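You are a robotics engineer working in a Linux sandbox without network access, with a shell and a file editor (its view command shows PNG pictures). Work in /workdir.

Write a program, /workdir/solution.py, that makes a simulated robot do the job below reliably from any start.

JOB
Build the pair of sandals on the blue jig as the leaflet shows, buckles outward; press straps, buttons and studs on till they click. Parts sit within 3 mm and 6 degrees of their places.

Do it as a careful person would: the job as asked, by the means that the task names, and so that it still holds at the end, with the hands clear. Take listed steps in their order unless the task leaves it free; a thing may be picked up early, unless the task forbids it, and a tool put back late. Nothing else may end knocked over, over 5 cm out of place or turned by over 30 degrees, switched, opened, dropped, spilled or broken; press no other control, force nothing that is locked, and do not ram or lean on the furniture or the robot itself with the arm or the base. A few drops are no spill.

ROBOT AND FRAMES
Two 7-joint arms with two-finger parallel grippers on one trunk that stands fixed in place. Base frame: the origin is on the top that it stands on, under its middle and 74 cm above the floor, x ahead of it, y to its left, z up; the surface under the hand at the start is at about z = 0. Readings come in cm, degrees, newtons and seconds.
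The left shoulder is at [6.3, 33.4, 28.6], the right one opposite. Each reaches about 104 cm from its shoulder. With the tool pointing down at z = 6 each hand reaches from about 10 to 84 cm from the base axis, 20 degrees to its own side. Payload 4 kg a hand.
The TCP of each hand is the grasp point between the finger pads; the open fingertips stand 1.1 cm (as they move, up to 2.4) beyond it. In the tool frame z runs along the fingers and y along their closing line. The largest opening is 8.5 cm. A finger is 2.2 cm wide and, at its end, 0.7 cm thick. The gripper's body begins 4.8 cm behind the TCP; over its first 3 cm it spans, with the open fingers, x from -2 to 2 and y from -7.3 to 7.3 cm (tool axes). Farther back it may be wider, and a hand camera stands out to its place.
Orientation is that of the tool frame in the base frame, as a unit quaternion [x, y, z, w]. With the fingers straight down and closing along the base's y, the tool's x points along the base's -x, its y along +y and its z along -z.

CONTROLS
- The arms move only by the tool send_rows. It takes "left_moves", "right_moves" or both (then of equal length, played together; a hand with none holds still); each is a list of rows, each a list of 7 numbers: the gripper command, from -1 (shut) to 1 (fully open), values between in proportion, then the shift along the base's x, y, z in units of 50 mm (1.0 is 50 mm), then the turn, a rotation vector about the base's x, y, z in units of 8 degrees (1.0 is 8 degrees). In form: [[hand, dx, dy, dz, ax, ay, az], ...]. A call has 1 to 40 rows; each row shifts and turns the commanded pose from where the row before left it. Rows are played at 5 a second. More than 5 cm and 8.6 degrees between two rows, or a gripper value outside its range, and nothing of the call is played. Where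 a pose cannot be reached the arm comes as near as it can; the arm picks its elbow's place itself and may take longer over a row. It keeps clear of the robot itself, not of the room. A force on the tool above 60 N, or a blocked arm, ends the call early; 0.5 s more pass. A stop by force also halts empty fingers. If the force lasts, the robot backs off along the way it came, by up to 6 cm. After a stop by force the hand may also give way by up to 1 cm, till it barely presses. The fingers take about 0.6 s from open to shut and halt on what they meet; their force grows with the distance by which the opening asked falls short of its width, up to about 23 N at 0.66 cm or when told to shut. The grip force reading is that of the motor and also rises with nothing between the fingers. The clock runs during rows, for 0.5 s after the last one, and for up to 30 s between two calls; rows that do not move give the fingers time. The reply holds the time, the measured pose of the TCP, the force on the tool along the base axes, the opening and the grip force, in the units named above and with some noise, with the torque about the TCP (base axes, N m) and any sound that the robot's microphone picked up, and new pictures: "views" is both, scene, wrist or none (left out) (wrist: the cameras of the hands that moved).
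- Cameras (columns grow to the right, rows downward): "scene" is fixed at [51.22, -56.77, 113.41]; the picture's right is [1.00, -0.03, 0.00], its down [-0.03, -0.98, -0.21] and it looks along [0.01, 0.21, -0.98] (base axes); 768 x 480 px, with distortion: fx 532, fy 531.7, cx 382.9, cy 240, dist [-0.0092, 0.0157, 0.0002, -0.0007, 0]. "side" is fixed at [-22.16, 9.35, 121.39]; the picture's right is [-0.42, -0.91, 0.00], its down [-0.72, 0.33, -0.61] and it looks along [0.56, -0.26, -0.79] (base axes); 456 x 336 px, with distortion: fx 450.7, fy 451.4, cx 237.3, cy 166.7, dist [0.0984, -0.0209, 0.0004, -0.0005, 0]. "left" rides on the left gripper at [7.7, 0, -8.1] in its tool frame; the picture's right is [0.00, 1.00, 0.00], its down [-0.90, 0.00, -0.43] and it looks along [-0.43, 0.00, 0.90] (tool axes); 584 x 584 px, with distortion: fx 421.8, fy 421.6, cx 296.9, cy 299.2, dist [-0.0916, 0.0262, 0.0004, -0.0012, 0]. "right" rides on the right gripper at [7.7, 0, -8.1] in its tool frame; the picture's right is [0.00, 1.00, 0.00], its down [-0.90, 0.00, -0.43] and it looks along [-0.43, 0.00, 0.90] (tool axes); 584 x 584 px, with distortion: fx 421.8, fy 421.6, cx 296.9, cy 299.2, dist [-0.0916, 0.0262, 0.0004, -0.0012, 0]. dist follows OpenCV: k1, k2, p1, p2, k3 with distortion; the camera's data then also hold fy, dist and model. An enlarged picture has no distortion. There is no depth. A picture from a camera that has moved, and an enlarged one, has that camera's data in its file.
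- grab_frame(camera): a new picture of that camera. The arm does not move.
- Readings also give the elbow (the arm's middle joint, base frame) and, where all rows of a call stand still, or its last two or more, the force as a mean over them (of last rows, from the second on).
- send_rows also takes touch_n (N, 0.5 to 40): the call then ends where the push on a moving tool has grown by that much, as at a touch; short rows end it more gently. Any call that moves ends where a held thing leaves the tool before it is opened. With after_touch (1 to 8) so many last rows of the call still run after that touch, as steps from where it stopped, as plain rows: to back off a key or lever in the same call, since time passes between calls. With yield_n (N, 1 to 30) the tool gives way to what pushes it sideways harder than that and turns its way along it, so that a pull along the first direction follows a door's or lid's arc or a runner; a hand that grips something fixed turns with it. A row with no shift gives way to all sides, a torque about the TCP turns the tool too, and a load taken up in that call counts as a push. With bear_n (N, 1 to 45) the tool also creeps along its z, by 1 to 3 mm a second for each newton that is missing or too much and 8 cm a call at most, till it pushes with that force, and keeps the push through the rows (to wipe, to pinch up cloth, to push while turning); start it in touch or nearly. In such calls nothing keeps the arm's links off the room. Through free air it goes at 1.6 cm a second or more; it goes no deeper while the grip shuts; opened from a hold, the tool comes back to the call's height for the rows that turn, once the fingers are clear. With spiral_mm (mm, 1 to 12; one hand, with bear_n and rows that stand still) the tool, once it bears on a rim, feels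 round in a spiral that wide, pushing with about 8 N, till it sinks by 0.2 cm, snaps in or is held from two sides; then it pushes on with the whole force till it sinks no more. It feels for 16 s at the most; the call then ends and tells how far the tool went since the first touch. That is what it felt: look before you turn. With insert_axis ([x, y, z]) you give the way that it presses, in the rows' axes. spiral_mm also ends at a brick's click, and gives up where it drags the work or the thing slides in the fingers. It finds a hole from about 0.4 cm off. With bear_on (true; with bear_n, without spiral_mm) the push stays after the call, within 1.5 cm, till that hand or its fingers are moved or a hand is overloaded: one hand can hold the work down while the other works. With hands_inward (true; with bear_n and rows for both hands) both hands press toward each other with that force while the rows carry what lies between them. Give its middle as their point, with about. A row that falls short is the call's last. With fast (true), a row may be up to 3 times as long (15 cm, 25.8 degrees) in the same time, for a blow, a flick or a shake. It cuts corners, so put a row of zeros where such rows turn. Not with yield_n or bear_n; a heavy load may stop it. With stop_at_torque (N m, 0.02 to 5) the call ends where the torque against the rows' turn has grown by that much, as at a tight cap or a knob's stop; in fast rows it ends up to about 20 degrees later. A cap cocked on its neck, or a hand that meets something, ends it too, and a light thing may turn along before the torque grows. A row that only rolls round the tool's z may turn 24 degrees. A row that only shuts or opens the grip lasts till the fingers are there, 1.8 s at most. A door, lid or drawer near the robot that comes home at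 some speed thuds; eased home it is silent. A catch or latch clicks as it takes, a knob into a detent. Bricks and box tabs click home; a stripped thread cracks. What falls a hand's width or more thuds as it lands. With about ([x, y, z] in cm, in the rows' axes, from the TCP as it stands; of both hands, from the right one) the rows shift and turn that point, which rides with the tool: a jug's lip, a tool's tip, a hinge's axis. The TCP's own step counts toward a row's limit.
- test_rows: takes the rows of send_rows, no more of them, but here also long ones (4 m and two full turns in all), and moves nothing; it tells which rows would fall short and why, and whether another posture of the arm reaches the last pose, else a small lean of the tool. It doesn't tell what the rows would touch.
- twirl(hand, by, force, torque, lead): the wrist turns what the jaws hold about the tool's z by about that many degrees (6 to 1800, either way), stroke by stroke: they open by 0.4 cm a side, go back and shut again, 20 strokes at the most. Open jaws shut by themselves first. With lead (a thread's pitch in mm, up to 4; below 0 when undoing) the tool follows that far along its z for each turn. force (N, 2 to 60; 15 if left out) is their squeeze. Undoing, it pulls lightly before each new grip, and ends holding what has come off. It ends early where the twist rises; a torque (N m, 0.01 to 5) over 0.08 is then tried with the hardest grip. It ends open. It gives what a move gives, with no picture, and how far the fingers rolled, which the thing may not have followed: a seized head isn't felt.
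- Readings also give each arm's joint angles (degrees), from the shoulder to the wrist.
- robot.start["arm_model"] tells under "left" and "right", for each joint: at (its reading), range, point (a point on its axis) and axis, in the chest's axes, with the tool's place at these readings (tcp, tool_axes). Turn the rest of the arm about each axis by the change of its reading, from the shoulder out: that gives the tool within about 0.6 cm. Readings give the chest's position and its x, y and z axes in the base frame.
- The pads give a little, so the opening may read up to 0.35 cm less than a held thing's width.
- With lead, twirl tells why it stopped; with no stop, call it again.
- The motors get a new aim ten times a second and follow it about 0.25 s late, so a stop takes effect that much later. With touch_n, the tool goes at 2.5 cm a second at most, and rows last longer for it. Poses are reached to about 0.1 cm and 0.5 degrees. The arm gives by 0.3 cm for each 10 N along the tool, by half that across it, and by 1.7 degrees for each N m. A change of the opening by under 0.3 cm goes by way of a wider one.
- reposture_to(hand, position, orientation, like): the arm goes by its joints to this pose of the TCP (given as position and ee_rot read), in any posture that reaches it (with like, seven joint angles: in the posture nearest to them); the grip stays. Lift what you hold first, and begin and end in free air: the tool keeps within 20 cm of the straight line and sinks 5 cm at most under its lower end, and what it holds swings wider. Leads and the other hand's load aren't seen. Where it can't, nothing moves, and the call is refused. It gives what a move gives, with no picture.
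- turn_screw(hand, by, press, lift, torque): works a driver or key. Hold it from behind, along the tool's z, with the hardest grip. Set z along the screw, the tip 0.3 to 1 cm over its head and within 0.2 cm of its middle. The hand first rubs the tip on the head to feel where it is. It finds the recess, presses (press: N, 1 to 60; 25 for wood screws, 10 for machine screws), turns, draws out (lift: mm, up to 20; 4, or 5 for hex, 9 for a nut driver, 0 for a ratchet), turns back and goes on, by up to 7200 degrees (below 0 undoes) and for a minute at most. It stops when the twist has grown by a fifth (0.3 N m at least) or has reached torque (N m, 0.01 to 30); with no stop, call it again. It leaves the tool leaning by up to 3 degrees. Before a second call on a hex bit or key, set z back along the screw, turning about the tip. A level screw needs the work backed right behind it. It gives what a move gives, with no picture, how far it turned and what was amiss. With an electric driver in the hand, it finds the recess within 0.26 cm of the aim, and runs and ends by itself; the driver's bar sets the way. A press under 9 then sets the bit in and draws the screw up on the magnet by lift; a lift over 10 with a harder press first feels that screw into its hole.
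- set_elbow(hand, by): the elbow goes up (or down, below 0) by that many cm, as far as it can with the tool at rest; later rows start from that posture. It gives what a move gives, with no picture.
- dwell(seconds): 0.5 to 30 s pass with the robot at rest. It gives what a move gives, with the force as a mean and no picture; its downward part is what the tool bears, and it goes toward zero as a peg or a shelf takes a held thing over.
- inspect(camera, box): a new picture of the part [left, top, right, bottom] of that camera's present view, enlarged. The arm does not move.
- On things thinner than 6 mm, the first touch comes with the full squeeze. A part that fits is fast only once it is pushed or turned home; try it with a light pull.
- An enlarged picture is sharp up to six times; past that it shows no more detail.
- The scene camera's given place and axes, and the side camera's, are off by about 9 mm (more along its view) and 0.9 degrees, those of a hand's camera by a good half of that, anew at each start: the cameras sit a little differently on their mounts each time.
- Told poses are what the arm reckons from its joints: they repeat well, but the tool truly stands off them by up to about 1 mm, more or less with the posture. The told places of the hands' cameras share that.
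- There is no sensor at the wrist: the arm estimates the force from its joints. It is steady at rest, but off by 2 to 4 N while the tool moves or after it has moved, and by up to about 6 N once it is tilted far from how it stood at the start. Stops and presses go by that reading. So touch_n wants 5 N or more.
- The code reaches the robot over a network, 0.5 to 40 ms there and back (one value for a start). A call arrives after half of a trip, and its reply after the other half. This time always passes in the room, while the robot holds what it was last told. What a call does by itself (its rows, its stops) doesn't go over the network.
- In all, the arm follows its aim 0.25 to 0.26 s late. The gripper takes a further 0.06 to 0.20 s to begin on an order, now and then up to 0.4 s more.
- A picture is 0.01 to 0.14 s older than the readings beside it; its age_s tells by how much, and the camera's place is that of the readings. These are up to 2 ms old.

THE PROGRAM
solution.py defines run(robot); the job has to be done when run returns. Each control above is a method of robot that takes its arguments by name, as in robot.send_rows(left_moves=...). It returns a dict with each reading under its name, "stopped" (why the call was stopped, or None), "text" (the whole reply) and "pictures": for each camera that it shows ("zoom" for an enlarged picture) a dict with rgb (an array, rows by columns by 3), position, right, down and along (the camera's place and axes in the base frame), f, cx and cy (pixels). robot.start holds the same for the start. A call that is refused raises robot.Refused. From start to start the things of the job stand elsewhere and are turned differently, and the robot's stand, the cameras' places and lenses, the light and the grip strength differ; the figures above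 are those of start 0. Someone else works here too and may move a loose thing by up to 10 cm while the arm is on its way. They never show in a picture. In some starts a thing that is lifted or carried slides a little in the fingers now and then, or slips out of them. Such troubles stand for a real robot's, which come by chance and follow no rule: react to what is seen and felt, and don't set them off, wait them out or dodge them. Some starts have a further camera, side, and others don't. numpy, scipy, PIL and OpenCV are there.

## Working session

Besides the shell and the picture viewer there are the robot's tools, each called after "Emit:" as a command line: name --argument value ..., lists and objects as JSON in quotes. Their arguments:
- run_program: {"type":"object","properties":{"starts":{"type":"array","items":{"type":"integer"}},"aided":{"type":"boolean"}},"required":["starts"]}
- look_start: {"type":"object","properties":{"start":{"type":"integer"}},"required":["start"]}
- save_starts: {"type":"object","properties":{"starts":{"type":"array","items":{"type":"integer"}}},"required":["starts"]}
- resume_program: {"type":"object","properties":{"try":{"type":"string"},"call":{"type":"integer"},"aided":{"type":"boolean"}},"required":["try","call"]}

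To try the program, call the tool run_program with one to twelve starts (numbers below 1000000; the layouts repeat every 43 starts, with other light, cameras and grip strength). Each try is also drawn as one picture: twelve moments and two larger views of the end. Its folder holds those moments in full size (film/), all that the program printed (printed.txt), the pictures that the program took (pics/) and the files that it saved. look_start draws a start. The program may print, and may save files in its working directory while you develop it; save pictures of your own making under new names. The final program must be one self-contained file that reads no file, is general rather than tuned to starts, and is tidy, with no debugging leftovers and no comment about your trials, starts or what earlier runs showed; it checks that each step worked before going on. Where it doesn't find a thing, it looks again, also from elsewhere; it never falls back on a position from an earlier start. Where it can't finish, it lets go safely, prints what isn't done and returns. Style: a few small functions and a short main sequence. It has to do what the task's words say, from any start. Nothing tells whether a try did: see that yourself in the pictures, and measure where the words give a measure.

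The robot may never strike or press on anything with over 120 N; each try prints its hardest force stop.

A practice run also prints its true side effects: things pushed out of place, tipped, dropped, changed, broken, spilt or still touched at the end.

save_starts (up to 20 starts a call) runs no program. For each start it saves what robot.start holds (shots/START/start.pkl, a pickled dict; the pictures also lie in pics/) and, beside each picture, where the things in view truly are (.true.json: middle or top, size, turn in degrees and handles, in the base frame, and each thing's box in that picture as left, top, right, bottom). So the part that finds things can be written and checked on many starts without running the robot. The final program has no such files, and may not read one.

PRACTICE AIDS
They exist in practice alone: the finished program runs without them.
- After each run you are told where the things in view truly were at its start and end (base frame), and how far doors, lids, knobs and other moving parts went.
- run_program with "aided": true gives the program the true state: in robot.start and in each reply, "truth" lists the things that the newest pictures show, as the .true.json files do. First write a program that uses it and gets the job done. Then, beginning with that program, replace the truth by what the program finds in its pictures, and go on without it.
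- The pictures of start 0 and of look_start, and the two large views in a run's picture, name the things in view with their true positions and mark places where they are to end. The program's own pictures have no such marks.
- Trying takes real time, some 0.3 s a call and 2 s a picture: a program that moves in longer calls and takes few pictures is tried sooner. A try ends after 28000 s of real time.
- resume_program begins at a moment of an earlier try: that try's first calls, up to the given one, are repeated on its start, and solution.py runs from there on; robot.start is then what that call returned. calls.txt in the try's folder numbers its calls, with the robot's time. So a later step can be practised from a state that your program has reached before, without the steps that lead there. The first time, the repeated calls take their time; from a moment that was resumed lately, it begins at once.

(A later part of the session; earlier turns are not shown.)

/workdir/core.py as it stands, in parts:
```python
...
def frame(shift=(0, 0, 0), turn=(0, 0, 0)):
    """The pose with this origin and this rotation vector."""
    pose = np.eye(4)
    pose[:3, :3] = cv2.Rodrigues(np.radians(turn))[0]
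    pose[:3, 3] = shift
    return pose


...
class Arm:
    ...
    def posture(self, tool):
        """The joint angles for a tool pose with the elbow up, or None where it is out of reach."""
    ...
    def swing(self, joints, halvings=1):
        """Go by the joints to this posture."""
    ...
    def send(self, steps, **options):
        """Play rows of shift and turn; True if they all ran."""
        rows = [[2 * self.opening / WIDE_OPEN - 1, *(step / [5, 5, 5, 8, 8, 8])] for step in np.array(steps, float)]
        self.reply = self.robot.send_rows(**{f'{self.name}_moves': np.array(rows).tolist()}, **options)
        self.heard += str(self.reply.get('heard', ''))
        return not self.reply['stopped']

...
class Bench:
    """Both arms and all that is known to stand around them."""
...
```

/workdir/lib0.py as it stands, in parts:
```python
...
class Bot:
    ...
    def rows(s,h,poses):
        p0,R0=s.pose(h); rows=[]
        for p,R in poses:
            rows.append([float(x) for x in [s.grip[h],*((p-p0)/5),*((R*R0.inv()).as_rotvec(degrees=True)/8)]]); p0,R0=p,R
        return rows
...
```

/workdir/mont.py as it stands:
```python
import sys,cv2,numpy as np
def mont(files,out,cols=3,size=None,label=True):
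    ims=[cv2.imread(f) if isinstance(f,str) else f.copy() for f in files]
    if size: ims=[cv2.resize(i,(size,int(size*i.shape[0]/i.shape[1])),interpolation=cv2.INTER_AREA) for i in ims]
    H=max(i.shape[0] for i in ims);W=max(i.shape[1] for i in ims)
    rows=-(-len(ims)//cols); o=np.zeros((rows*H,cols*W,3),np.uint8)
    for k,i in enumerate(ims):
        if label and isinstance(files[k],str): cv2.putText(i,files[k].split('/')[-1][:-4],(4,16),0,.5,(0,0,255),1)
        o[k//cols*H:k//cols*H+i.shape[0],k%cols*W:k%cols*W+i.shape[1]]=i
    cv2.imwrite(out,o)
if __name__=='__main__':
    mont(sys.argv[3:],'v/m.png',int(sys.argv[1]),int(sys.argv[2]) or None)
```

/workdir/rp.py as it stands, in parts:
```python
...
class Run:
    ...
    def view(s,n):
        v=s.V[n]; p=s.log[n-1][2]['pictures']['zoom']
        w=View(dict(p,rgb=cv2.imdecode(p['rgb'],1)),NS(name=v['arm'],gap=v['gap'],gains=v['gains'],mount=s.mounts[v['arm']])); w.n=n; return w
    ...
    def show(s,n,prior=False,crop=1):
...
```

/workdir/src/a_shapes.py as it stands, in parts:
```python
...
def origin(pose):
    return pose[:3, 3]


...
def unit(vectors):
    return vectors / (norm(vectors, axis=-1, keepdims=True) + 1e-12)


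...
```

Emit:
run_program --starts '[0,1,3,4,6,7]'

```text
start 0: the program ran to its end; ended at 804 s after 472 calls; force stops 1, the hardest at 60 N; side effects: none; picture: runs/012_start0/film.png
truly, at the start (base frame, cm): left sandal sole middle [41.5, -47.1, 1.2], turned 93.0 degrees; left footbed middle [23.8, -14.3, 2.0], turned -54.0 degrees; heel cushion middle [34.6, -26.9, 0.6], turned -97.0 degrees; large flower middle [36.6, 3.8, 2.0], turned -80.0 degrees; small flower middle [35.5, 9.7, 2.0], turned -80.0 degrees; right sandal sole middle [65.5, -42.3, 1.2], turned -49.0 degrees; right footbed middle [74.5, -47.0, 2.0], turned -42.0 degrees; heel cushion middle [68.6, -64.7, 0.6], turned -92.0 degrees; large flower middle [89.8, -37.2, 2.0], turned -7.0 degrees; small flower middle [95.7, -37.9, 2.0], turned -7.0 degrees; left toe strap middle [55.4, -5.5, 3.1], turned -25.0 degrees; left middle strap middle [38.5, -12.6, 3.4], turned -146.0 degrees; left heel strap middle [29.7, -31.1, 2.6], turned 54.0 degrees; flower button middle [49.2, 11.6, 0.6], turned -67.0 degrees; strap stud middle [73.8, -20.3, 0.6], turned 17.0 degrees; right toe strap middle [55.7, -58.7, 3.1], turned -50.0 degrees
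truly, at the end (base frame, cm): left sandal sole middle [49.4, -23.1, 2.2], turned -44.0 degrees; left footbed middle [49.3, -23.1, 3.0], turned -44.0 degrees; heel cushion middle [45.2, -27.3, 2.7], turned -84.0 degrees; large flower middle [61.1, -28.9, 6.4], turned -165.0 degrees; small flower middle [35.5, 9.7, 2.0], turned -80.0 degrees; right sandal sole middle [58.2, -31.9, 2.2], turned -45.0 degrees; right footbed middle [58.5, -31.7, 3.6], turned -44.0 degrees; heel cushion middle [54.1, -36.0, 2.7], turned -45.0 degrees; large flower middle [89.8, -37.2, 2.0], turned -7.0 degrees; small flower middle [61.1, -28.9, 6.9], turned -106.0 degrees; left toe strap middle [56.2, -2.2, 0.9], turned -10.0 degrees; left middle strap middle [49.0, -23.7, 5.0], turned 136.0 degrees; left heel strap middle [44.9, -27.6, 4.2], turned -44.0 degrees; flower button middle [49.2, 11.6, 0.6], turned -67.0 degrees; strap stud middle [48.9, -23.6, 8.3], turned 60.0 degrees; right toe strap middle [61.2, -29.0, 4.7], turned -45.0 degrees
! SLIP right heel strap [0.01 0.   0.01] [ 0.03 -0.41  0.24] 0.76
! SLIP right middle strap [ 0.33  0.01 -0.03] [ 0.19 -5.3   0.48] 0.98
! the right middle strap slipped out
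! the part is nowhere to be seen
! MISS right toe strap
! the part is nowhere to be seen
! SLIP green button [ 0.26  0.   -0.19] [ 0.01  2.67 -0.02] 1.0
! the fingers missed the yellow stud
END sim 804 real 986 cpu 53 pics 147

start 1: the program ran to its end; ended at 926 s after 567 calls; force stops 1, the hardest at 67 N; side effects: none; picture: runs/012_start1/film.png
truly, at the start (base frame, cm): left sandal sole middle [38.2, -14.0, 1.2], turned -42.0 degrees; left footbed middle [31.1, -4.2, 2.0], turned -66.0 degrees; heel cushion middle [67.4, -12.3, 0.6], turned 165.0 degrees; large flower middle [39.4, 7.7, 2.0], turned -45.0 degrees; small flower middle [35.1, 11.9, 2.0], turned -45.0 degrees; right sandal sole middle [47.1, -50.0, 1.2], turned 50.0 degrees; right footbed middle [77.1, -51.5, 2.0], turned -50.0 degrees; heel cushion middle [68.7, -22.5, 0.6], turned -75.0 degrees; large flower middle [89.0, -40.4, 2.0], turned -7.0 degrees; small flower middle [95.0, -41.1, 2.0], turned -7.0 degrees; left toe strap middle [20.8, -35.6, 3.1], turned -2.0 degrees; left middle strap middle [15.7, -10.7, 3.4], turned 82.0 degrees; left heel strap middle [34.7, -37.8, 2.6], turned 100.0 degrees; flower button middle [55.6, -0.7, 0.6], turned -140.0 degrees; strap stud middle [50.0, 3.1, 0.6], turned -64.0 degrees; right toe strap middle [76.8, -26.3, 3.1], turned 96.0 degrees
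truly, at the end (base frame, cm): left sandal sole middle [49.3, -23.2, 2.2], turned -45.0 degrees; left footbed middle [49.7, -22.9, 3.6], turned -45.0 degrees; heel cushion middle [45.2, -27.3, 2.7], turned 162.0 degrees; large flower middle [52.2, -20.3, 6.4], turned -47.0 degrees; small flower middle [35.1, 11.9, 2.0], turned -45.0 degrees; right sandal sole middle [58.1, -32.1, 2.2], turned -45.0 degrees; right footbed middle [58.1, -32.0, 3.0], turned -45.0 degrees; heel cushion middle [54.0, -36.2, 2.7], turned -117.0 degrees; large flower middle [61.1, -29.1, 6.4], turned -44.0 degrees; small flower middle [30.3, -0.3, 0.3], turned -43.0 degrees; left toe strap middle [52.4, -20.4, 4.7], turned 135.0 degrees; left middle strap middle [48.7, -23.6, 5.0], turned -46.0 degrees; left heel strap middle [44.8, -27.5, 4.2], turned -45.0 degrees; flower button middle [52.3, -20.3, 7.8], turned 174.0 degrees; strap stud middle [48.8, -23.7, 8.3], turned -111.0 degrees; right toe strap middle [61.1, -29.3, 4.7], turned -44.0 degrees
! MISS right heel strap
! SLIP left heel strap [ 0.04 -0.01 -0.  ] [-0.21 -1.18 -0.16] 0.74
! MISS left toe strap
! the small flower is no longer where it was
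! the fingers missed the small flower
! the fingers missed the small flower
! the fingers missed the small flower
! the fingers missed the small flower
END sim 926 real 1201 cpu 53 pics 161

start 3: the program ran to its end; ended at 1048 s after 694 calls; force stops 0; side effects: none; picture: runs/012_start3/film.png
truly, at the start (base frame, cm): left sandal sole middle [28.1, -12.3, 1.2], turned -89.0 degrees; left footbed middle [31.1, -3.8, 2.0], turned -90.0 degrees; heel cushion middle [57.3, 9.4, 0.6], turned 7.0 degrees; large flower middle [46.6, -0.5, 2.0], turned -89.0 degrees; small flower middle [46.5, 5.5, 2.0], turned -89.0 degrees; right sandal sole middle [29.9, -52.1, 1.2], turned -106.0 degrees; right footbed middle [26.3, -63.2, 2.0], turned -92.0 degrees; heel cushion middle [53.1, -21.6, 0.6], turned 173.0 degrees; large flower middle [40.0, -67.2, 2.0], turned -70.0 degrees; small flower middle [42.1, -72.8, 2.0], turned -70.0 degrees; left toe strap middle [65.2, -8.2, 3.1], turned -157.0 degrees; left middle strap middle [50.9, -14.2, 3.4], turned 75.0 degrees; left heel strap middle [13.6, -7.4, 2.6], turned -126.0 degrees; flower button middle [43.8, -7.7, 0.6], turned 112.0 degrees; strap stud middle [37.5, 5.8, 0.6], turned 122.0 degrees; right toe strap middle [50.2, -71.4, 3.1], turned 56.0 degrees
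truly, at the end (base frame, cm): left sandal sole middle [33.7, -26.4, 2.2], turned -90.0 degrees; left footbed middle [33.7, -26.4, 3.0], turned -90.0 degrees; heel cushion middle [27.8, -26.4, 2.7], turned -55.0 degrees; large flower middle [37.8, -26.4, 6.4], turned -150.0 degrees; small flower middle [37.8, -26.3, 6.9], turned -90.0 degrees; right sandal sole middle [33.5, -38.7, 2.2], turned -90.0 degrees; right footbed middle [34.1, -38.7, 3.6], turned -90.0 degrees; heel cushion middle [27.6, -38.7, 2.7], turned 149.0 degrees; large flower middle [37.6, -38.6, 6.4], turned -89.0 degrees; small flower middle [37.6, -38.6, 6.9], turned -89.0 degrees; left toe strap middle [37.8, -26.5, 4.7], turned 90.0 degrees; left middle strap middle [35.1, -26.2, 4.2], turned 95.0 degrees; left heel strap middle [27.4, -26.3, 4.2], turned -89.0 degrees; flower button middle [37.8, -26.4, 7.8], turned 76.0 degrees; strap stud middle [32.2, -25.7, 3.9], turned 79.0 degrees; right toe strap middle [37.6, -38.8, 4.7], turned -90.0 degrees
! MISS yellow stud
! MISS yellow stud
! MISS yellow stud
! MISS yellow stud
! MISS yellow stud
! MISS yellow stud
! MISS yellow stud
! MISS yellow stud
END sim 1048 real 1522 cpu 55 pics 182

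start 4: the program ran to its end; ended at 956 s after 617 calls; force stops 0; side effects: none; picture: runs/012_start4/film.png
truly, at the start (base frame, cm): left sandal sole middle [30.9, -2.7, 1.2], turned 131.0 degrees; left footbed middle [17.6, -1.9, 2.0], turned -45.0 degrees; heel cushion middle [45.0, -4.4, 0.6], turned -142.0 degrees; large flower middle [32.2, 12.0, 2.0], turned -73.0 degrees; small flower middle [30.5, 17.7, 2.0], turned -73.0 degrees; right sandal sole middle [48.2, -37.4, 1.2], turned 137.0 degrees; right footbed middle [56.5, -42.3, 2.0], turned -44.0 degrees; heel cushion middle [37.8, -48.1, 0.6], turned -114.0 degrees; large flower middle [66.4, -30.9, 2.0], turned -32.0 degrees; small flower middle [71.5, -34.1, 2.0], turned -32.0 degrees; left toe strap middle [18.0, 23.5, 3.1], turned 66.0 degrees; left middle strap middle [18.0, -15.4, 3.4], turned -44.0 degrees; left heel strap middle [21.4, 11.9, 2.6], turned 120.0 degrees; flower button middle [45.5, 0.8, 0.6], turned 13.0 degrees; strap stud middle [8.7, 4.2, 0.6], turned -9.0 degrees; right toe strap middle [63.8, -47.2, 3.1], turned -35.0 degrees
truly, at the end (base frame, cm): left sandal sole middle [35.2, -16.1, 2.2], turned -45.0 degrees; left footbed middle [35.3, -16.2, 3.0], turned -44.0 degrees; heel cushion middle [31.1, -20.3, 2.7], turned -157.0 degrees; large flower middle [38.1, -13.2, 6.4], turned -86.0 degrees; small flower middle [38.1, -13.2, 6.9], turned -86.0 degrees; right sandal sole middle [44.0, -24.7, 2.2], turned -46.0 degrees; right footbed middle [44.1, -24.7, 3.0], turned -46.0 degrees; heel cushion middle [39.8, -28.8, 2.7], turned -99.0 degrees; large flower middle [47.1, -21.8, 6.4], turned -47.0 degrees; small flower middle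 [47.1, -21.9, 6.9], turned -47.0 degrees; left toe strap middle [38.2, -13.3, 4.7], turned 135.0 degrees; left middle strap middle [34.8, -16.7, 5.0], turned 136.0 degrees; left heel strap middle [30.7, -20.5, 4.2], turned -44.0 degrees; flower button middle [41.2, -11.5, 3.9], turned -34.0 degrees; strap stud middle [34.7, -16.6, 8.3], turned 6.0 degrees; right toe strap middle [47.2, -22.0, 4.7], turned -46.0 degrees
! MISS yellow button
! MISS yellow button
! MISS yellow button
! MISS yellow button
! MISS yellow button
! MISS yellow stud
! MISS yellow stud
! MISS yellow stud
END sim 956 real 1383 cpu 57 pics 170

start 6: the program ran to its end; ended at 906 s after 569 calls; force stops 0; side effects: none; picture: runs/012_start6/film.png
truly, at the start (base frame, cm): left sandal sole middle [30.6, 7.8, 1.2], turned 98.0 degrees; left footbed middle [19.5, 18.0, 2.0], turned -89.0 degrees; heel cushion middle [9.1, -4.5, 0.6], turned 52.0 degrees; large flower middle [58.2, 8.3, 2.0], turned -70.0 degrees; small flower middle [56.2, 13.9, 2.0], turned -70.0 degrees; right sandal sole middle [10.3, -19.9, 1.2], turned -112.0 degrees; right footbed middle [30.9, -42.0, 2.0], turned -92.0 degrees; heel cushion middle [42.0, -34.3, 0.6], turned -64.0 degrees; large flower middle [48.3, -44.0, 2.0], turned -113.0 degrees; small flower middle [46.0, -49.5, 2.0], turned -113.0 degrees; left toe strap middle [64.3, 23.7, 3.1], turned -90.0 degrees; left middle strap middle [36.1, 19.2, 3.4], turned -130.0 degrees; left heel strap middle [22.9, 28.2, 2.6], turned 90.0 degrees; flower button middle [52.2, -2.9, 0.6], turned -80.0 degrees; strap stud middle [51.4, -25.7, 0.6], turned -171.0 degrees; right toe strap middle [37.8, -52.9, 3.1], turned -59.0 degrees
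truly, at the end (base frame, cm): left sandal sole middle [33.5, -6.3, 2.2], turned -90.0 degrees; left footbed middle [33.5, -6.3, 3.0], turned -90.0 degrees; heel cushion middle [27.6, -6.3, 2.7], turned 86.0 degrees; large flower middle [37.6, -6.2, 6.4], turned -90.0 degrees; small flower middle [37.6, -6.3, 6.9], turned -90.0 degrees; right sandal sole middle [33.4, -18.7, 2.2], turned -89.0 degrees; right footbed middle [33.5, -18.7, 3.0], turned -89.0 degrees; heel cushion middle [27.6, -18.7, 2.7], turned -67.0 degrees; large flower middle [48.3, -44.0, 2.0], turned -113.0 degrees; small flower middle [46.0, -49.5, 2.0], turned -113.0 degrees; left toe strap middle [37.6, -6.5, 4.7], turned 90.0 degrees; left middle strap middle [32.8, -6.4, 5.0], turned 90.0 degrees; left heel strap middle [27.2, -6.2, 4.2], turned -90.0 degrees; flower button middle [37.6, -6.3, 7.9], turned -30.0 degrees; strap stud middle [32.8, -6.3, 8.3], turned -111.0 degrees; right toe strap middle [24.5, 23.4, 3.5], turned -92.0 degrees
! the right toe strap is no longer where it was
! the right toe strap is no longer where it was
! SLIP yellow button [ 0.28  0.01 -0.39] [-0.05 -3.96 -0.03] 0.93
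! MISS yellow button
! SLIP yellow button [0.01 0.02 0.01] [ -0.02 -21.84  -0.04] 1.0
! MISS yellow stud
! MISS yellow stud
! MISS yellow stud
END sim 906 real 1214 cpu 58 pics 162

start 7: the program ran to its end; ended at 812 s after 487 calls; force stops 0; side effects: none; picture: runs/012_start7/film.png
truly, at the start (base frame, cm): left sandal sole middle [19.4, -13.4, 1.2], turned -42.0 degrees; left footbed middle [20.0, 1.7, 2.0], turned -48.0 degrees; heel cushion middle [40.6, 2.7, 0.6], turned -73.0 degrees; large flower middle [32.3, 14.4, 2.0], turned -50.0 degrees; small flower middle [28.4, 18.9, 2.0], turned -50.0 degrees; right sandal sole middle [33.3, -44.7, 1.2], turned 79.0 degrees; right footbed middle [65.7, -38.0, 2.0], turned -40.0 degrees; heel cushion middle [51.5, -0.2, 0.6], turned -92.0 degrees; large flower middle [77.2, -29.2, 2.0], turned -44.0 degrees; small flower middle [81.5, -33.4, 2.0], turned -44.0 degrees; left toe strap middle [40.5, 25.1, 3.1], turned 106.0 degrees; left middle strap middle [10.5, 3.5, 3.4], turned 54.0 degrees; left heel strap middle [18.6, 17.0, 2.6], turned 176.0 degrees; flower button middle [33.8, -2.6, 0.6], turned 0.0 degrees; strap stud middle [28.0, -28.1, 0.6], turned -129.0 degrees; right toe strap middle [86.5, -12.4, 3.1], turned 23.0 degrees
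truly, at the end (base frame, cm): left sandal sole middle [39.0, -12.5, 2.2], turned -44.0 degrees; left footbed middle [39.0, -12.4, 3.0], turned -43.0 degrees; heel cushion middle [35.0, -16.8, 2.7], turned -82.0 degrees; large flower middle [32.3, 14.4, 2.0], turned -50.0 degrees; small flower middle [41.8, -9.5, 7.0], turned -44.0 degrees; right sandal sole middle [47.6, -21.3, 2.2], turned -45.0 degrees; right footbed middle [47.6, -21.3, 3.0], turned -45.0 degrees; heel cushion middle [43.4, -25.5, 2.7], turned -134.0 degrees; large flower middle [41.8, -9.5, 6.5], turned 76.0 degrees; small flower middle [81.5, -33.4, 2.0], turned -44.0 degrees; left toe strap middle [41.7, -9.5, 4.9], turned -44.0 degrees; left middle strap middle [38.6, -13.1, 5.0], turned 136.0 degrees; left heel strap middle [34.5, -17.0, 4.2], turned -44.0 degrees; flower button middle [41.8, -9.5, 7.9], turned -77.0 degrees; strap stud middle [38.5, -13.0, 8.3], turned -112.0 degrees; right toe strap middle [86.5, -12.4, 3.1], turned 23.0 degrees
! MISS left toe strap
! MISS left toe strap
! MISS left toe strap
! neither hand can bring the right toe strap to its place
! neither hand can bring the right toe strap to its place
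! neither hand can bring the right toe strap to its place
! neither hand can bring the right toe strap to its place
! neither hand can bring the right toe strap to its place
END sim 812 real 1042 cpu 57 pics 150
```

```bash
cd /workdir; cat > lg.sh <<'E'
# sh lg.sh run 'pattern' before after
grep -v " repo " runs/$1/log.txt | sed -E 's/stopped in row ([0-9]+) \((left|right) hand\): the force on the tool changed.*got/TOUCH/; s/ +/ /g; s/\[ /[/g; s/ \]/]/g; s/\[-?0\. -?0\. (-?[0-9.]+)\]/yaw\1/' | grep -B${3:-0} -A${4:-0} -m${5:-99} -E "$2" | cut -c1-130
E
grep -h CAL runs/012*/log.txt; for r in runs/012*; do echo $r; grep -E "^!|REFUSED" $r/log.txt | cut -c1-90 | uniq -c; done
```

```text
CAL right [ 0.23 -0.42  0.64 -0.31 -0.31 -0.3   0.09  0.02  0.04  0.39  0.23] 0.024548686224106 6
CAL left [ 0.57  0.01 -0.8  -0.21 -0.01  0.06  0.09 -0.07  0.13 -0.13  0.28] 0.025587274054923247 6
CAL right [ 0.6   0.36  0.41 -0.34 -0.01 -0.49 -1.01  0.12  0.01  0.62  0.16] 0.031876869059768685 6
CAL left [-0.17  0.25 -0.65  0.09  0.08 -0.3   0.1   0.    0.14 -0.16  0.17] 0.03195627957053961 6
CAL right [-0.13  0.31 -0.71 -0.   -0.01 -0.12 -0.02  0.27 -0.05  0.11  0.01] 0.022906048153124872 6
CAL left [-0.28 -0.41 -0.07  0.49 -0.24 -0.41 -0.05 -0.1   0.22  0.32  0.25] 0.02551757525899479 6
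CAL right [ 0.03  0.23  0.97 -0.02 -0.03  0.52 -0.26  0.19  0.04 -0.6   0.64] 0.026034039247234277 6
CAL left [ 0.11  0.48 -0.31  0.32  0.22 -0.22 -0.01 -0.11  0.1   0.75  0.53] 0.030096308841087476 6
CAL left [ 0.15 -0.08 -0.25 -0.12 -0.2   0.39  0.03 -0.06  0.25 -0.41  0.33] 0.028893437690414563 6
CAL right [-0.3   0.19  1.14 -0.2  -0.84  0.56 -0.08  0.11 -0.18 -0.33  0.57] 0.035017784122241394 6
CAL right [-0.07  0.12 -0.33 -0.09  0.11 -0.29 -0.02 -0.06  0.08  0.32  0.06] 0.02242540157918073 6
CAL left [ 0.28 -0.03  0.53  0.26 -0.11  0.23 -0.14 -0.03  0.1   0.05  0.37] 0.025581777699925933 6
runs/012_start0
      1 ! SLIP right sole [ 0.15 -0.02 -0.19] [-0.09 -0.57  0.18] 0.95
      1 ! SLIP heel cushion [ 0.4  -0.01 -0.54] [ 0.01 -7.51  0.03] 0.94
      1 ! SLIP heel cushion [ 0.39  0.01 -0.52] [ 0.02 -7.93  0.04] 0.96
      1 ! MISS right footbed
      1 ! SLIP right footbed [-0.07 -0.03 -0.06] [-0.08 -1.86  0.63] 0.85
      1 ! SLIP left heel strap [ 0.02 -0.01  0.05] [-0.13 -1.04 -0.48] 0.81
      1 ! SLIP right heel strap [0.01 0.   0.01] [ 0.03 -0.41  0.24] 0.76
      1 ! SLIP right middle strap [ 0.33  0.01 -0.03] [ 0.19 -5.3   0.48] 0.98
      1 ! the right middle strap slipped out
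      1 ! the part is nowhere to be seen
      1   REFUSED reposture_to it found no way there; nothing moved [ 12.   0.   0.  62.   0. 110.
      1 ! MISS right toe strap
      1 ! the part is nowhere to be seen
      1   REFUSED reposture_to it found no way there; nothing moved [66. 52. -0. 75.  6. 95.  7.]
      1 ! SLIP green button [ 0.26  0.   -0.19] [ 0.01  2.67 -0.02] 1.0
      1 ! the fingers missed the yellow stud
runs/012_start1
      1 ! SLIP heel cushion [ 0.12  0.   -0.17] [ -0.03 -21.87  -0.02] 0.95
      1 ! the fingers missed the heel cushion
      1 ! SLIP heel cushion [ 0.3  -0.01 -0.45] [ 0.05 -7.33  0.03] 0.94
      2 ! MISS left footbed
      3 ! MISS right footbed
      1 ! SLIP right heel strap [ 0.02 -0.   -0.01] [-0.02 -0.54  0.44] 0.73
      1 ! MISS right heel strap
      1 ! SLIP left heel strap [ 0.04 -0.01 -0.  ] [-0.21 -1.18 -0.16] 0.74
      1 ! MISS left toe strap
      1 ! the small flower is no longer where it was
      4 ! the fingers missed the small flower
runs/012_start3
      1 ! SLIP heel cushion [ 0.25  0.01 -0.34] [  0.03 -10.02   0.05] 1.0
      1 ! SLIP heel cushion [ 0.05  0.02 -0.05] [  0.11 -17.63   0.07] 0.97
      3 ! MISS right heel strap
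      1 ! SLIP left middle strap [-0.79 -0.03  0.17] [ 0.14 11.4   0.42] 0.55
      8 ! MISS left middle strap
      1 ! SLIP right middle strap [ 0.15  0.01 -0.15] [0.47 0.42 0.13] 0.68
      3 ! MISS right middle strap
      3 ! MISS left toe strap
      3 ! MISS right toe strap
      3 ! MISS small flower
      1 ! SLIP green button [ 0.9   0.04 -0.27] [ 0.04 -3.45  0.02] 0.96
      3 ! MISS green button
      1 ! SLIP green button [-0.23 -0.01  0.14] [  0.01 -16.     0.02] 1.0
      1 ! MISS green button
      1 ! SLIP green button [0.05 0.   0.04] [  0.05 -11.7    0.04] 1.0
      8 ! MISS yellow stud
runs/012_start4
      1 ! SLIP heel cushion [ 0.06  0.   -0.08] [ -0.13 -24.96  -0.21] 0.98
      1 ! SLIP heel cushion [ 0.27 -0.05 -0.49] [-0.04 -5.66 -0.02] 0.99
      1 ! MISS left footbed
      1 ! the right arm has no free way
      1 ! the part is nowhere to be seen
      1 ! SLIP left middle strap [ 0.18  0.01 -0.2 ] [ 0.04  0.72 -0.11] 0.61
      3 ! MISS right toe strap
      2   REFUSED reposture_to it found no way there; nothing moved [ 63.  59.  -0.  32. -18. 101.
      8 ! MISS left toe strap
      1 ! MISS large flower
      1 ! SLIP large flower [ 0.01 -0.01  0.02] [-0.08 -5.59 -0.18] 0.89
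      1 ! SLIP yellow button [-0.29  0.01  0.21] [  0.02 -49.16   0.09] 1.0
      7 ! MISS yellow button
      3 ! MISS yellow stud
runs/012_start6
      2   REFUSED reposture_to it found no way there; nothing moved [ 55.  42.   0.  46. -35.  86.
      1 ! SLIP heel cushion [ 0.35  0.05 -0.45] [-0.05  2.27  0.05] 0.99
      1 ! MISS heel cushion
      3 ! MISS right footbed
      7 ! MISS left footbed
      1 ! SLIP right heel strap [-0.32 -0.18  0.1 ] [ 1.12 -0.04  3.68] 0.8
      1 ! SLIP left heel strap [ 0.06 -0.01 -0.02] [-0.16 -1.4  -0.29] 0.7
      1 ! MISS left heel strap
      1 ! SLIP right middle strap [-0.08 -0.01  0.08] [-0.17  0.37 -0.36] 0.49
      3 ! MISS left middle strap
      4 ! the right toe strap is no longer where it was
      1 ! SLIP yellow button [ 0.28  0.01 -0.39] [-0.05 -3.96 -0.03] 0.93
      1 ! MISS yellow button
      1 ! SLIP yellow button [0.01 0.02 0.01] [ -0.02 -21.84  -0.04] 1.0
      3 ! MISS yellow stud
runs/012_start7
      1 ! the left sole slipped out
      1 ! SLIP heel cushion [ 0.09 -0.01 -0.15] [ -0.11 -24.63  -0.19] 0.98
      1 ! SLIP heel cushion [ 0.09 -0.02 -0.14] [ -0.14 -25.5   -0.24] 0.95
      1 ! the left footbed slipped out
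      1 ! SLIP left footbed [-0.08 -0.   -0.14] [-0.06 -2.58  0.03] 0.88
      1 ! SLIP right heel strap [-0.01  0.01  0.04] [-0.07 -0.38  0.19] 0.74
      1 ! SLIP left heel strap [0.02 0.   0.04] [-0.03 -1.31 -0.25] 0.73
      1 ! SLIP right middle strap [-0.02  0.    0.03] [ 0.26 -0.36  0.04] 0.67
      1 ! MISS right middle strap
      1 ! SLIP left middle strap [-0.07  0.    0.06] [0.06 0.03 0.25] 0.5
      3 ! MISS left toe strap
      5 ! neither hand can bring the right toe strap to its place
```

```bash
cd /workdir && sh lg.sh 012_start6 "PLAN right footbed" 0 62 1 | grep -v "^ #" ; sh lg.sh 012_start4 "PLAN left toe" 0 40 1
```

```text
PLAN right footbed [30.92 -41.87 1.7] yaw-91.7 0.78 right tilt 10 cost 82 78 home
 fit #149 pick_up right footbed [0.08 -0.02 -0.] yaw0.1 0.93
 fit #153 check_load right footbed [-0.16 -0.07 0.] yaw1.1 0.83
 fit #156 check_load right footbed [-0.01 0.01 -0.] yaw-0. 0.84
 fit #156 aim_at right sole yaw0. [0. 0. -0.] 0.00
 fit #158 check_load right footbed [0. 0.02 0.] yaw0. 0.83
 fit #158 aim_at right sole [0.09 0.57 -0.] yaw0.6 0.80
 hover err [-0.08 -0.03 1.01]
 hover err [0.05 0.02 0.92]
 hover err [0.04 0.03 0.73]
 seat err [-0.06 -0.04 0.46]
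! MISS right footbed
 fit #164 check_load right footbed [-0. 0.02 0.] yaw0. 0.82
 fit #164 aim_at right sole [0.07 0.56 -0.] yaw0.5 0.79
 hover err [-0.03 0.04 1.03]
 hover err [0.04 -0.09 0.79]
 hover err [-0.03 0.04 0.81]
 seat err [0.03 0.05 0.46]
! MISS right footbed
 fit #170 check_load right footbed [-0. 0.01 0.] yaw0. 0.84
 fit #170 aim_at right sole [0.09 0.55 -0.] yaw0.4 0.77
 hover err [-0.04 -0.08 1.06]
 hover err [-0.02 -0.02 0.84]
 seat err [0.03 0.02 0.46]
! MISS right footbed
 fit #175 check_load right footbed yaw-0. [-0. -0. 0.] 0.84
 fit #175 aim_at right sole [0.07 0.52 -0.] yaw0.4 0.77
 hover err [0.05 0.04 1.06]
 hover err [-0.07 -0.01 0.85]
 hover err [0.01 -0.06 0.76]
 seat err [0.01 -0.05 0.04]
 fit #183 put_down right footbed [0.12 0.46 -0.] yaw0.1 0.91
 fit #183 put_down right footbed [-0. -0.08 -0.1] [-0.1 -0.1 0.] 0.90
 rec #185 left footbed [19.44 18.1 1.7] yaw-89.5 0.84
PLAN left footbed [19.44 18.1 1.7] yaw-89.5 0.84 right tilt 0 cost 7 6 home
 fit #187 pick_up left footbed [0.06 -0.02 -0.] yaw-0. 0.94
PLAN left toe strap [17.96 23.71 -0.] yaw-114.3 0.95 right tilt 0 cost 22 24 home
 fit #327 pick_up left toe strap [-0.02 0.01 0.] yaw0. 0.97
 #328 t584 send r p[18.05 23.85 3.9] F[-2. 1. 1.] gap 8.51 
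 #329 t585 send r p[18. 23.85 2.89] F[-1. 1. 1.] gap 8.51 
 #330 t587 send r p[17.99 23.88 2.89] F[-0. 1. 1.] gap 7.13 
 fit #331 check_load left toe strap [-0.23 0.13 -0.] yaw0.1 0.64
 #332 t590 send r p[18.03 23.87 13.47] F[-0. 1. 0.] gap 7.13 
 fit #334 check_load left toe strap [-0.05 -0.02 0.] yaw-0.2 0.72
 fit #334 aim_at left sole [-0.15 0.27 -0.] yaw-1. 0.79
 #335 t598 send r p[38.07 -12.97 6.45] F[0. 2. 0.] gap 7.13 
 fit #336 check_load left toe strap [-0.05 -0. -0.] yaw-0.8 0.70
 fit #336 aim_at left sole [0.06 0.26 -0.] yaw1. 0.72
 #337 t599 send r p[38.27 -13.14 6.22] F[-1. 2. 1.] gap 7.13 
 hover err [0.01 -0.01 1.56]
 #338 t600 send r p[38.29 -13.15 5.98] F[-1. 1. 1.] gap 7.13 
 hover err [0.03 -0.02 1.32]
 #339 t602 send r p[38.33 -13.06 5.53] F[-1. 0. 1.] gap 7.13 TOUCH
 seat err [0.07 0.07 0.87]
! MISS left toe strap
 #340 t603 send r p[38.27 -13.23 6.37] Fyaw-0. gap 7.13 
 fit #341 check_load left toe strap [-0.01 -0. 0.] yaw-0. 0.71
 fit #341 aim_at left sole [0.04 0.25 -0.] yaw0.6 0.79
 #342 t604 send r p[38.28 -13.17 6.23] F[-1. 0. -0.] gap 7.13 
 hover err [0.02 -0.02 1.57]
 #343 t605 send r p[38.18 -13.11 5.98] F[1. 0. -0.] gap 7.13 
 hover err [-0.08 0.04 1.32]
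 #344 t606 send r p[38.3 -13.08 5.86] F[1. 0. 0.] gap 7.13 
 hover err [0.04 0.07 1.2]
 #345 t608 send r p[38.38 -13.1 5.52] F[1. 0. 2.] gap 7.13 TOUCH
 seat err [0.12 0.05 0.86]
! MISS left toe strap
 #346 t609 send r p[38.16 -13.2 6.39] F[0. 1. -0.] gap 7.13 
 fit #347 check_load left toe strap yaw0. [0. 0. -0.] 0.71
 fit #347 aim_at left sole [0.07 0.24 -0.] yaw0.5 0.76
 #348 t610 send r p[38.4 -13.03 6.22] Fyaw0. gap 7.13 
 hover err [0.04 0.06 1.56]
 #349 t611 send r p[38.37 -13.19 5.96] F[0. 1. 1.] gap 7.13 
 hover err [0.01 -0.1 1.3]
 #350 t612 send r p[38.35 -13.04 5.86] Fyaw1. gap 7.13 
 hover err [-0.01 0.05 1.2]
 #351 t614 send r p[38.42 -13. 5.5] Fyaw2. gap 7.13 TOUCH
```

```bash
cd /workdir && cat > sh2.py <<'E'
from rp import *
import sys
ims=[];R={}
for a in sys.argv[1:]:
    if '_' in a: r=R.setdefault(a,None) or Run(a.replace('_','_start')); continue
    ims.append(r.show(int(a),True))
mont(ims,'v/m.png',min(len(ims),3),584)
E
python3 sh2.py 012_6 156 158 183 012_4 327 331 341 && echo ok
```

```text
ok
```

View /workdir/v/m.png

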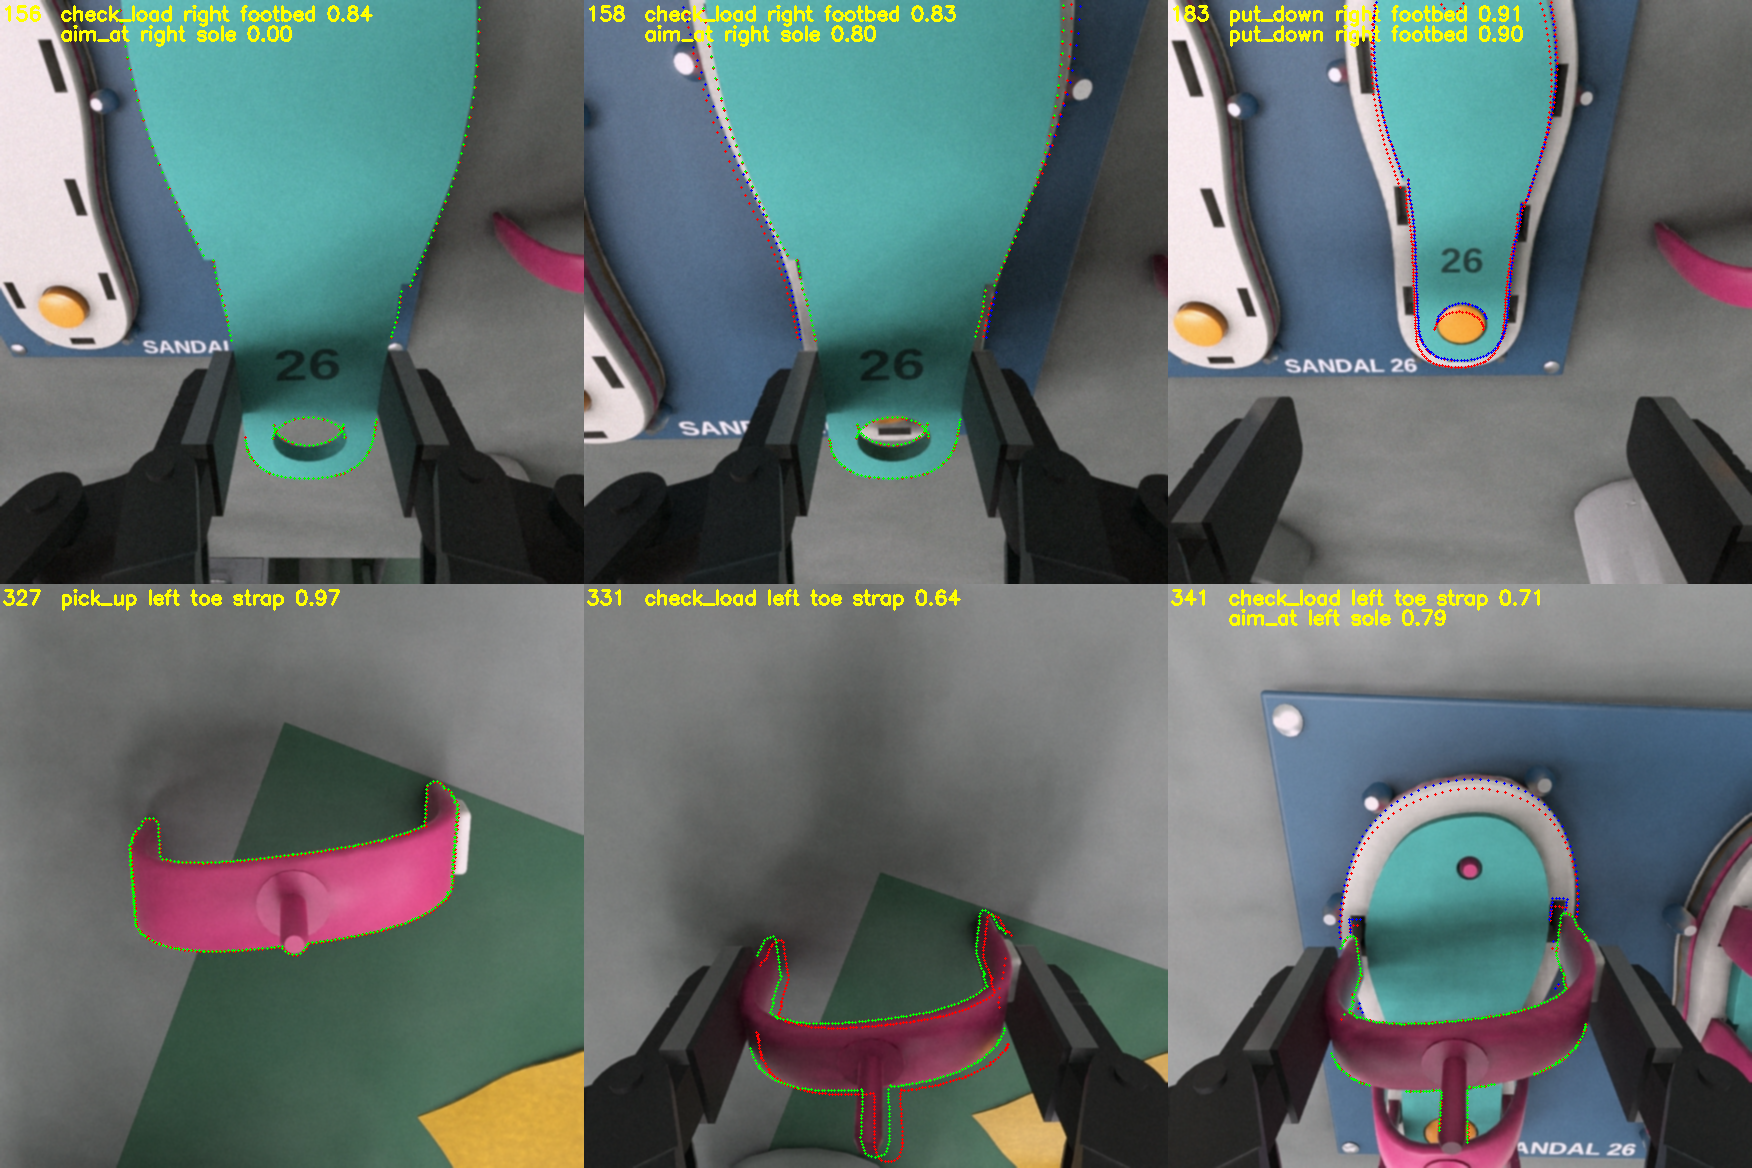

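```bash
cd /workdir && cat > t16.py <<'E'
from rp import *
r=Run('012_start4'); h='right'; aim=None
for n,(name,kw,q) in enumerate(r.log,1):
    if isinstance(q,str): continue
    if name=='reposture_to' and kw['hand']==h: aim=np.array(kw['position']); d=0*aim; k=0
    elif name=='send_rows' and h+'_moves' in kw: rows=np.array(kw[h+'_moves']); d=rows[:,1:4].sum(0)*5; aim=aim+d; k=len(rows)
    elif name=='inspect' and kw['camera']==h:
        if 333<=n<=362: print(n,'pic',origin(r.view(n).tool)-aim)
        continue
    else: continue
    p=np.array(q[h+'_position'])
    if 333<=n<=362: print(n,name[:4],k,'cmd',d,'rot',(rows[:,4:].sum(0)*8).round(1),'err',p-aim,'STOP' if q['stopped'] else '',q[h+'_joint angles'])
    if q['stopped']:
        u=unit(d); aim=aim+u*((p-aim)@u)
E
python3 t16.py
```

```text
333 repo 0 cmd [ 0. -0.  0.] rot [-0.3  0.4  0.2] err [ 0.   -0.04 -0.01]  [31.4, 22.8, -0.6, 114.3, 0.4, 42.9, 12.7]
334 pic [-0.01 -0.01 -0.02]
335 send 8 cmd [ 0.21 -0.03 -6.96] rot [ 0.1  0.  -0.7] err [-0.1   0.04  0.01]  [31.4, 31.4, -0.6, 118.2, 0.8, 30.4, 12.3]
336 pic [-0.09  0.07 -0.  ]
337 send 3 cmd [ 0.19 -0.16 -0.26] rot [0.1 0.  2.1] err [-0.09  0.03  0.04]  [29.9, 31.7, -1.6, 118.2, 0.9, 29.9, 14.4]
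338 send 2 cmd [-0.01  0.01 -0.23] rot [-0.3 -0.1  0.6] err [-0.06  0.01  0.03]  [30.5, 32.1, -1.3, 118.2, 1.5, 29.7, 14.3]
339 send 12 cmd [ 0.    0.   -1.52] rot [ 0. -0. -0.] err [-0.02  0.1   1.1 ] STOP [30.7, 32.7, -1.2, 118.3, 1.6, 28.9, 14.1]
340 send 2 cmd [-0.07 -0.07  0.91] rot [ 0.2  0.2 -0.2] err [-0.01  0.01 -0.07]  [30.4, 31.5, -1.4, 118.2, 1.6, 30.3, 14.3]
341 pic [-0.02  0.05 -0.03]
342 send 2 cmd [-0.01  0.08 -0.18] rot [ 0.1  0.  -0.5] err [ 0.02 -0.01 -0.03]  [29.8, 31.7, -1.8, 118.3, 1.1, 29.9, 14.6]
343 send 2 cmd [-0.02  0.02 -0.24] rot [-0.3 -0.1  0.1] err [-0.06  0.03 -0.03]  [30.7, 32.1, -1.2, 118.3, 1.5, 29.6, 13.8]
344 send 2 cmd [ 0.08 -0.04 -0.09] rot [0.1 0.  0.1] err [-0.02  0.1  -0.06]  [30.7, 32.3, -1.2, 118.2, 1.5, 29.5, 13.8]
345 send 11 cmd [ 0.   0.  -1.4] rot [-0.  0.  0.] err [0.06 0.08 1.  ] STOP [30.7, 32.8, -1.1, 118.3, 1.6, 28.9, 13.7]
346 send 2 cmd [-0.12 -0.05  0.92] rot [0.2 0.2 0.1] err [-0.04  0.03 -0.05]  [29.7, 31.6, -1.9, 118.0, 1.1, 30.7, 14.5]
347 pic [-0.03  0.04 -0.04]
348 send 3 cmd [ 0.2   0.11 -0.2 ] rot [-0.2 -0.5 -0. ] err [ 0.    0.09 -0.02]  [30.7, 31.8, -1.2, 117.9, 1.6, 30.2, 13.6]
349 send 2 cmd [-0.04 -0.06 -0.23] rot [ 0.2  0.2 -0. ] err [ 0.01 -0.02 -0.04]  [29.7, 32.2, -1.8, 118.2, 1.3, 29.6, 14.5]
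350 send 2 cmd [-0.01  0.1  -0.07] rot [-0.3 -0.1 -0. ] err [ 0.    0.03 -0.07]  [30.8, 32.4, -1.2, 118.0, 1.6, 29.7, 13.6]
351 send 11 cmd [ 0.   0.  -1.4] rot [0. 0. 0.] err [0.07 0.07 0.97] STOP [31.2, 32.8, -0.8, 118.3, 1.9, 28.7, 13.1]
352 send 2 cmd [-0.14 -0.18  0.94] rot [ 0.3  0.5 -0. ] err [ 0.01  0.05 -0.07]  [30.1, 31.6, -1.6, 118.1, 1.4, 30.4, 14.0]
353 pic [-0.01  0.08 -0.07]
354 send 2 cmd [ 0.   -0.05 -0.18] rot [-0.1 -0.2  0.1] err [ 0.01 -0.01 -0.03]  [29.9, 31.7, -1.7, 118.2, 1.4, 30.2, 14.1]
355 send 2 cmd [ 0.    0.06 -0.24] rot [-0.1 -0.2  0.2] err [-0.03 -0.   -0.  ]  [29.9, 32.0, -1.8, 118.3, 1.6, 29.8, 14.4]
356 send 12 cmd [ 0.    0.   -1.55] rot [0. 0. 0.] err [-0.02  0.01  1.08] STOP [29.9, 32.7, -1.7, 118.5, 1.6, 29.0, 14.3]
357 send 2 cmd [0.1  0.07 0.9 ] rot [-0.1 -0.2 -0.2] err [0.03 0.09 0.02]  [29.9, 31.6, -1.9, 117.8, 1.6, 30.8, 14.3]
358 pic [0.02 0.09 0.02]
359 send 3 cmd [-0.01 -0.19 -0.27] rot [-0.1 -0.2 -0. ] err [-0.02 -0.    0.03]  [29.6, 31.8, -1.9, 118.2, 1.6, 30.2, 14.5]
360 send 2 cmd [ 0.05  0.09 -0.21] rot [-0.1 -0.2 -0. ] err [-0.04  0.08  0.04]  [30.8, 32.0, -1.2, 118.5, 2.2, 29.3, 13.5]
361 send 2 cmd [ 0.02 -0.08 -0.1 ] rot [ 0.2  0.5 -0.1] err [-0.02  0.03  0.02]  [29.8, 32.3, -1.7, 118.2, 1.5, 29.7, 14.1]
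362 send 11 cmd [ 0.    0.   -1.41] rot [ 0. -0.  0.] err [0.03 0.08 1.15] STOP [29.6, 32.7, -1.8, 118.2, 1.5, 29.3, 14.1]
```

```bash
cd /workdir && cat core.py > solution.py && cat >> solution.py <<'E'
def run(robot):
    np.set_printoptions(precision=2,suppress=True,linewidth=200)
    b=Bench(robot); arm=b.arms[1]; out=[]
    for spot in ([38,-13,22],[58,-30,22]):
        arm.swing(arm.posture(frame(spot,180*Y)))
        aim=np.array(spot,float)
        def go(d,n=1,z=1,**k):
            nonlocal aim
            arm.send([np.r_[np.array(d)/n,0,0,0]]*n+[np.zeros(6)]*z,**k); aim=aim+d
            return ','.join('%d'%round(100*e) for e in origin(arm.tool)-aim)
        out.append('down '+go([0,0,-7],7)+' settle '+' '.join(go([0,0,0]) for _ in range(6)))
        for ax in (Y,X):
            out.append('+ '+' '.join(go(.03*ax) for _ in range(6)))
            out.append('- '+' '.join(go(-.03*ax) for _ in range(6)))
            out.append('+-.1 '+' '.join(go(.1*s*ax-.2*Z) for s in (1,-1,1,-1,1,-1)))
        out.append('up '+go([0,0,2],2)+' dn '+' '.join(go(-.2*Z) for _ in range(6)))
        out.append('up '+go([0,0,2],2)+' dnT '+' '.join(go(-.3*Z,2,0,touch_n=7) for _ in range(6)))
        out.append('updown '+' '.join(go(s*Z,6,0,touch_n=7) for s in (1,-1,1,-1,1,-1)))
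    print('\n'.join(out))
E
```

```text
(no output)
```

Emit:
run_program --starts '[4]' --aided true

```text
start 4: the program crashed; ended at 79 s after 64 calls; force stops 0; side effects: none; picture: runs/013_start4/film.png
truly, at the start (base frame, cm): left sandal sole middle [30.9, -2.7, 1.2], turned 131.0 degrees; left footbed middle [17.6, -1.9, 2.0], turned -45.0 degrees; heel cushion middle [45.0, -4.4, 0.6], turned -142.0 degrees; large flower middle [32.2, 12.0, 2.0], turned -73.0 degrees; small flower middle [30.5, 17.7, 2.0], turned -73.0 degrees; right sandal sole middle [48.2, -37.4, 1.2], turned 137.0 degrees; right footbed middle [56.5, -42.3, 2.0], turned -44.0 degrees; heel cushion middle [37.8, -48.1, 0.6], turned -114.0 degrees; large flower middle [66.4, -30.9, 2.0], turned -32.0 degrees; small flower middle [71.5, -34.1, 2.0], turned -32.0 degrees; left toe strap middle [18.0, 23.5, 3.1], turned 66.0 degrees; left middle strap middle [18.0, -15.4, 3.4], turned -44.0 degrees; left heel strap middle [21.4, 11.9, 2.6], turned 120.0 degrees; flower button middle [45.5, 0.8, 0.6], turned 13.0 degrees; strap stud middle [8.7, 4.2, 0.6], turned -9.0 degrees; right toe strap middle [63.8, -47.2, 3.1], turned -35.0 degrees
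truly, at the end (base frame, cm): left sandal sole middle [30.9, -2.7, 1.2], turned 131.0 degrees; left footbed middle [17.6, -1.9, 2.0], turned -45.0 degrees; heel cushion middle [45.0, -4.4, 0.6], turned -142.0 degrees; large flower middle [32.2, 12.0, 2.0], turned -73.0 degrees; small flower middle [30.5, 17.7, 2.0], turned -73.0 degrees; right sandal sole middle [48.2, -37.4, 1.2], turned 137.0 degrees; right footbed middle [56.5, -42.3, 2.0], turned -44.0 degrees; heel cushion middle [37.8, -48.1, 0.6], turned -114.0 degrees; large flower middle [66.4, -30.9, 2.0], turned -32.0 degrees; small flower middle [71.5, -34.1, 2.0], turned -32.0 degrees; left toe strap middle [18.0, 23.5, 3.1], turned 66.0 degrees; left middle strap middle [18.0, -15.4, 3.4], turned -44.0 degrees; left heel strap middle [21.4, 11.9, 2.6], turned 120.0 degrees; flower button middle [45.5, 0.8, 0.6], turned 13.0 degrees; strap stud middle [8.7, 4.2, 0.6], turned -9.0 degrees; right toe strap middle [63.8, -47.2, 3.1], turned -35.0 degrees
Traceback (most recent call last):
  File "solution.py", line 1250, in run
    arm.swing(arm.posture(frame(spot,180*Y)))
    ~~~~~~~~~^^^^^^^^^^^^^^^^^^^^^^^^^^^^^^^^
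  File "solution.py", line 594, in swing
    tool, _ = self.skeleton(joints)
              ~~~~~~~~~~~~~^^^^^^^^
  File "solution.py", line 587, in skeleton
    link = link @ frame(turn=joints[2 * k] * Z) @ frame(turn=joints[2 * k + 1] * Y) @ frame(length * Z)
                             ~~~~~~^^^^^^^
TypeError: 'NoneType' object is not subscriptable
```

```bash
cd /workdir && sed -i 's/frame(spot,180\*Y)/frame(spot,180*X)/' solution.py
```

```text
(no output)
```

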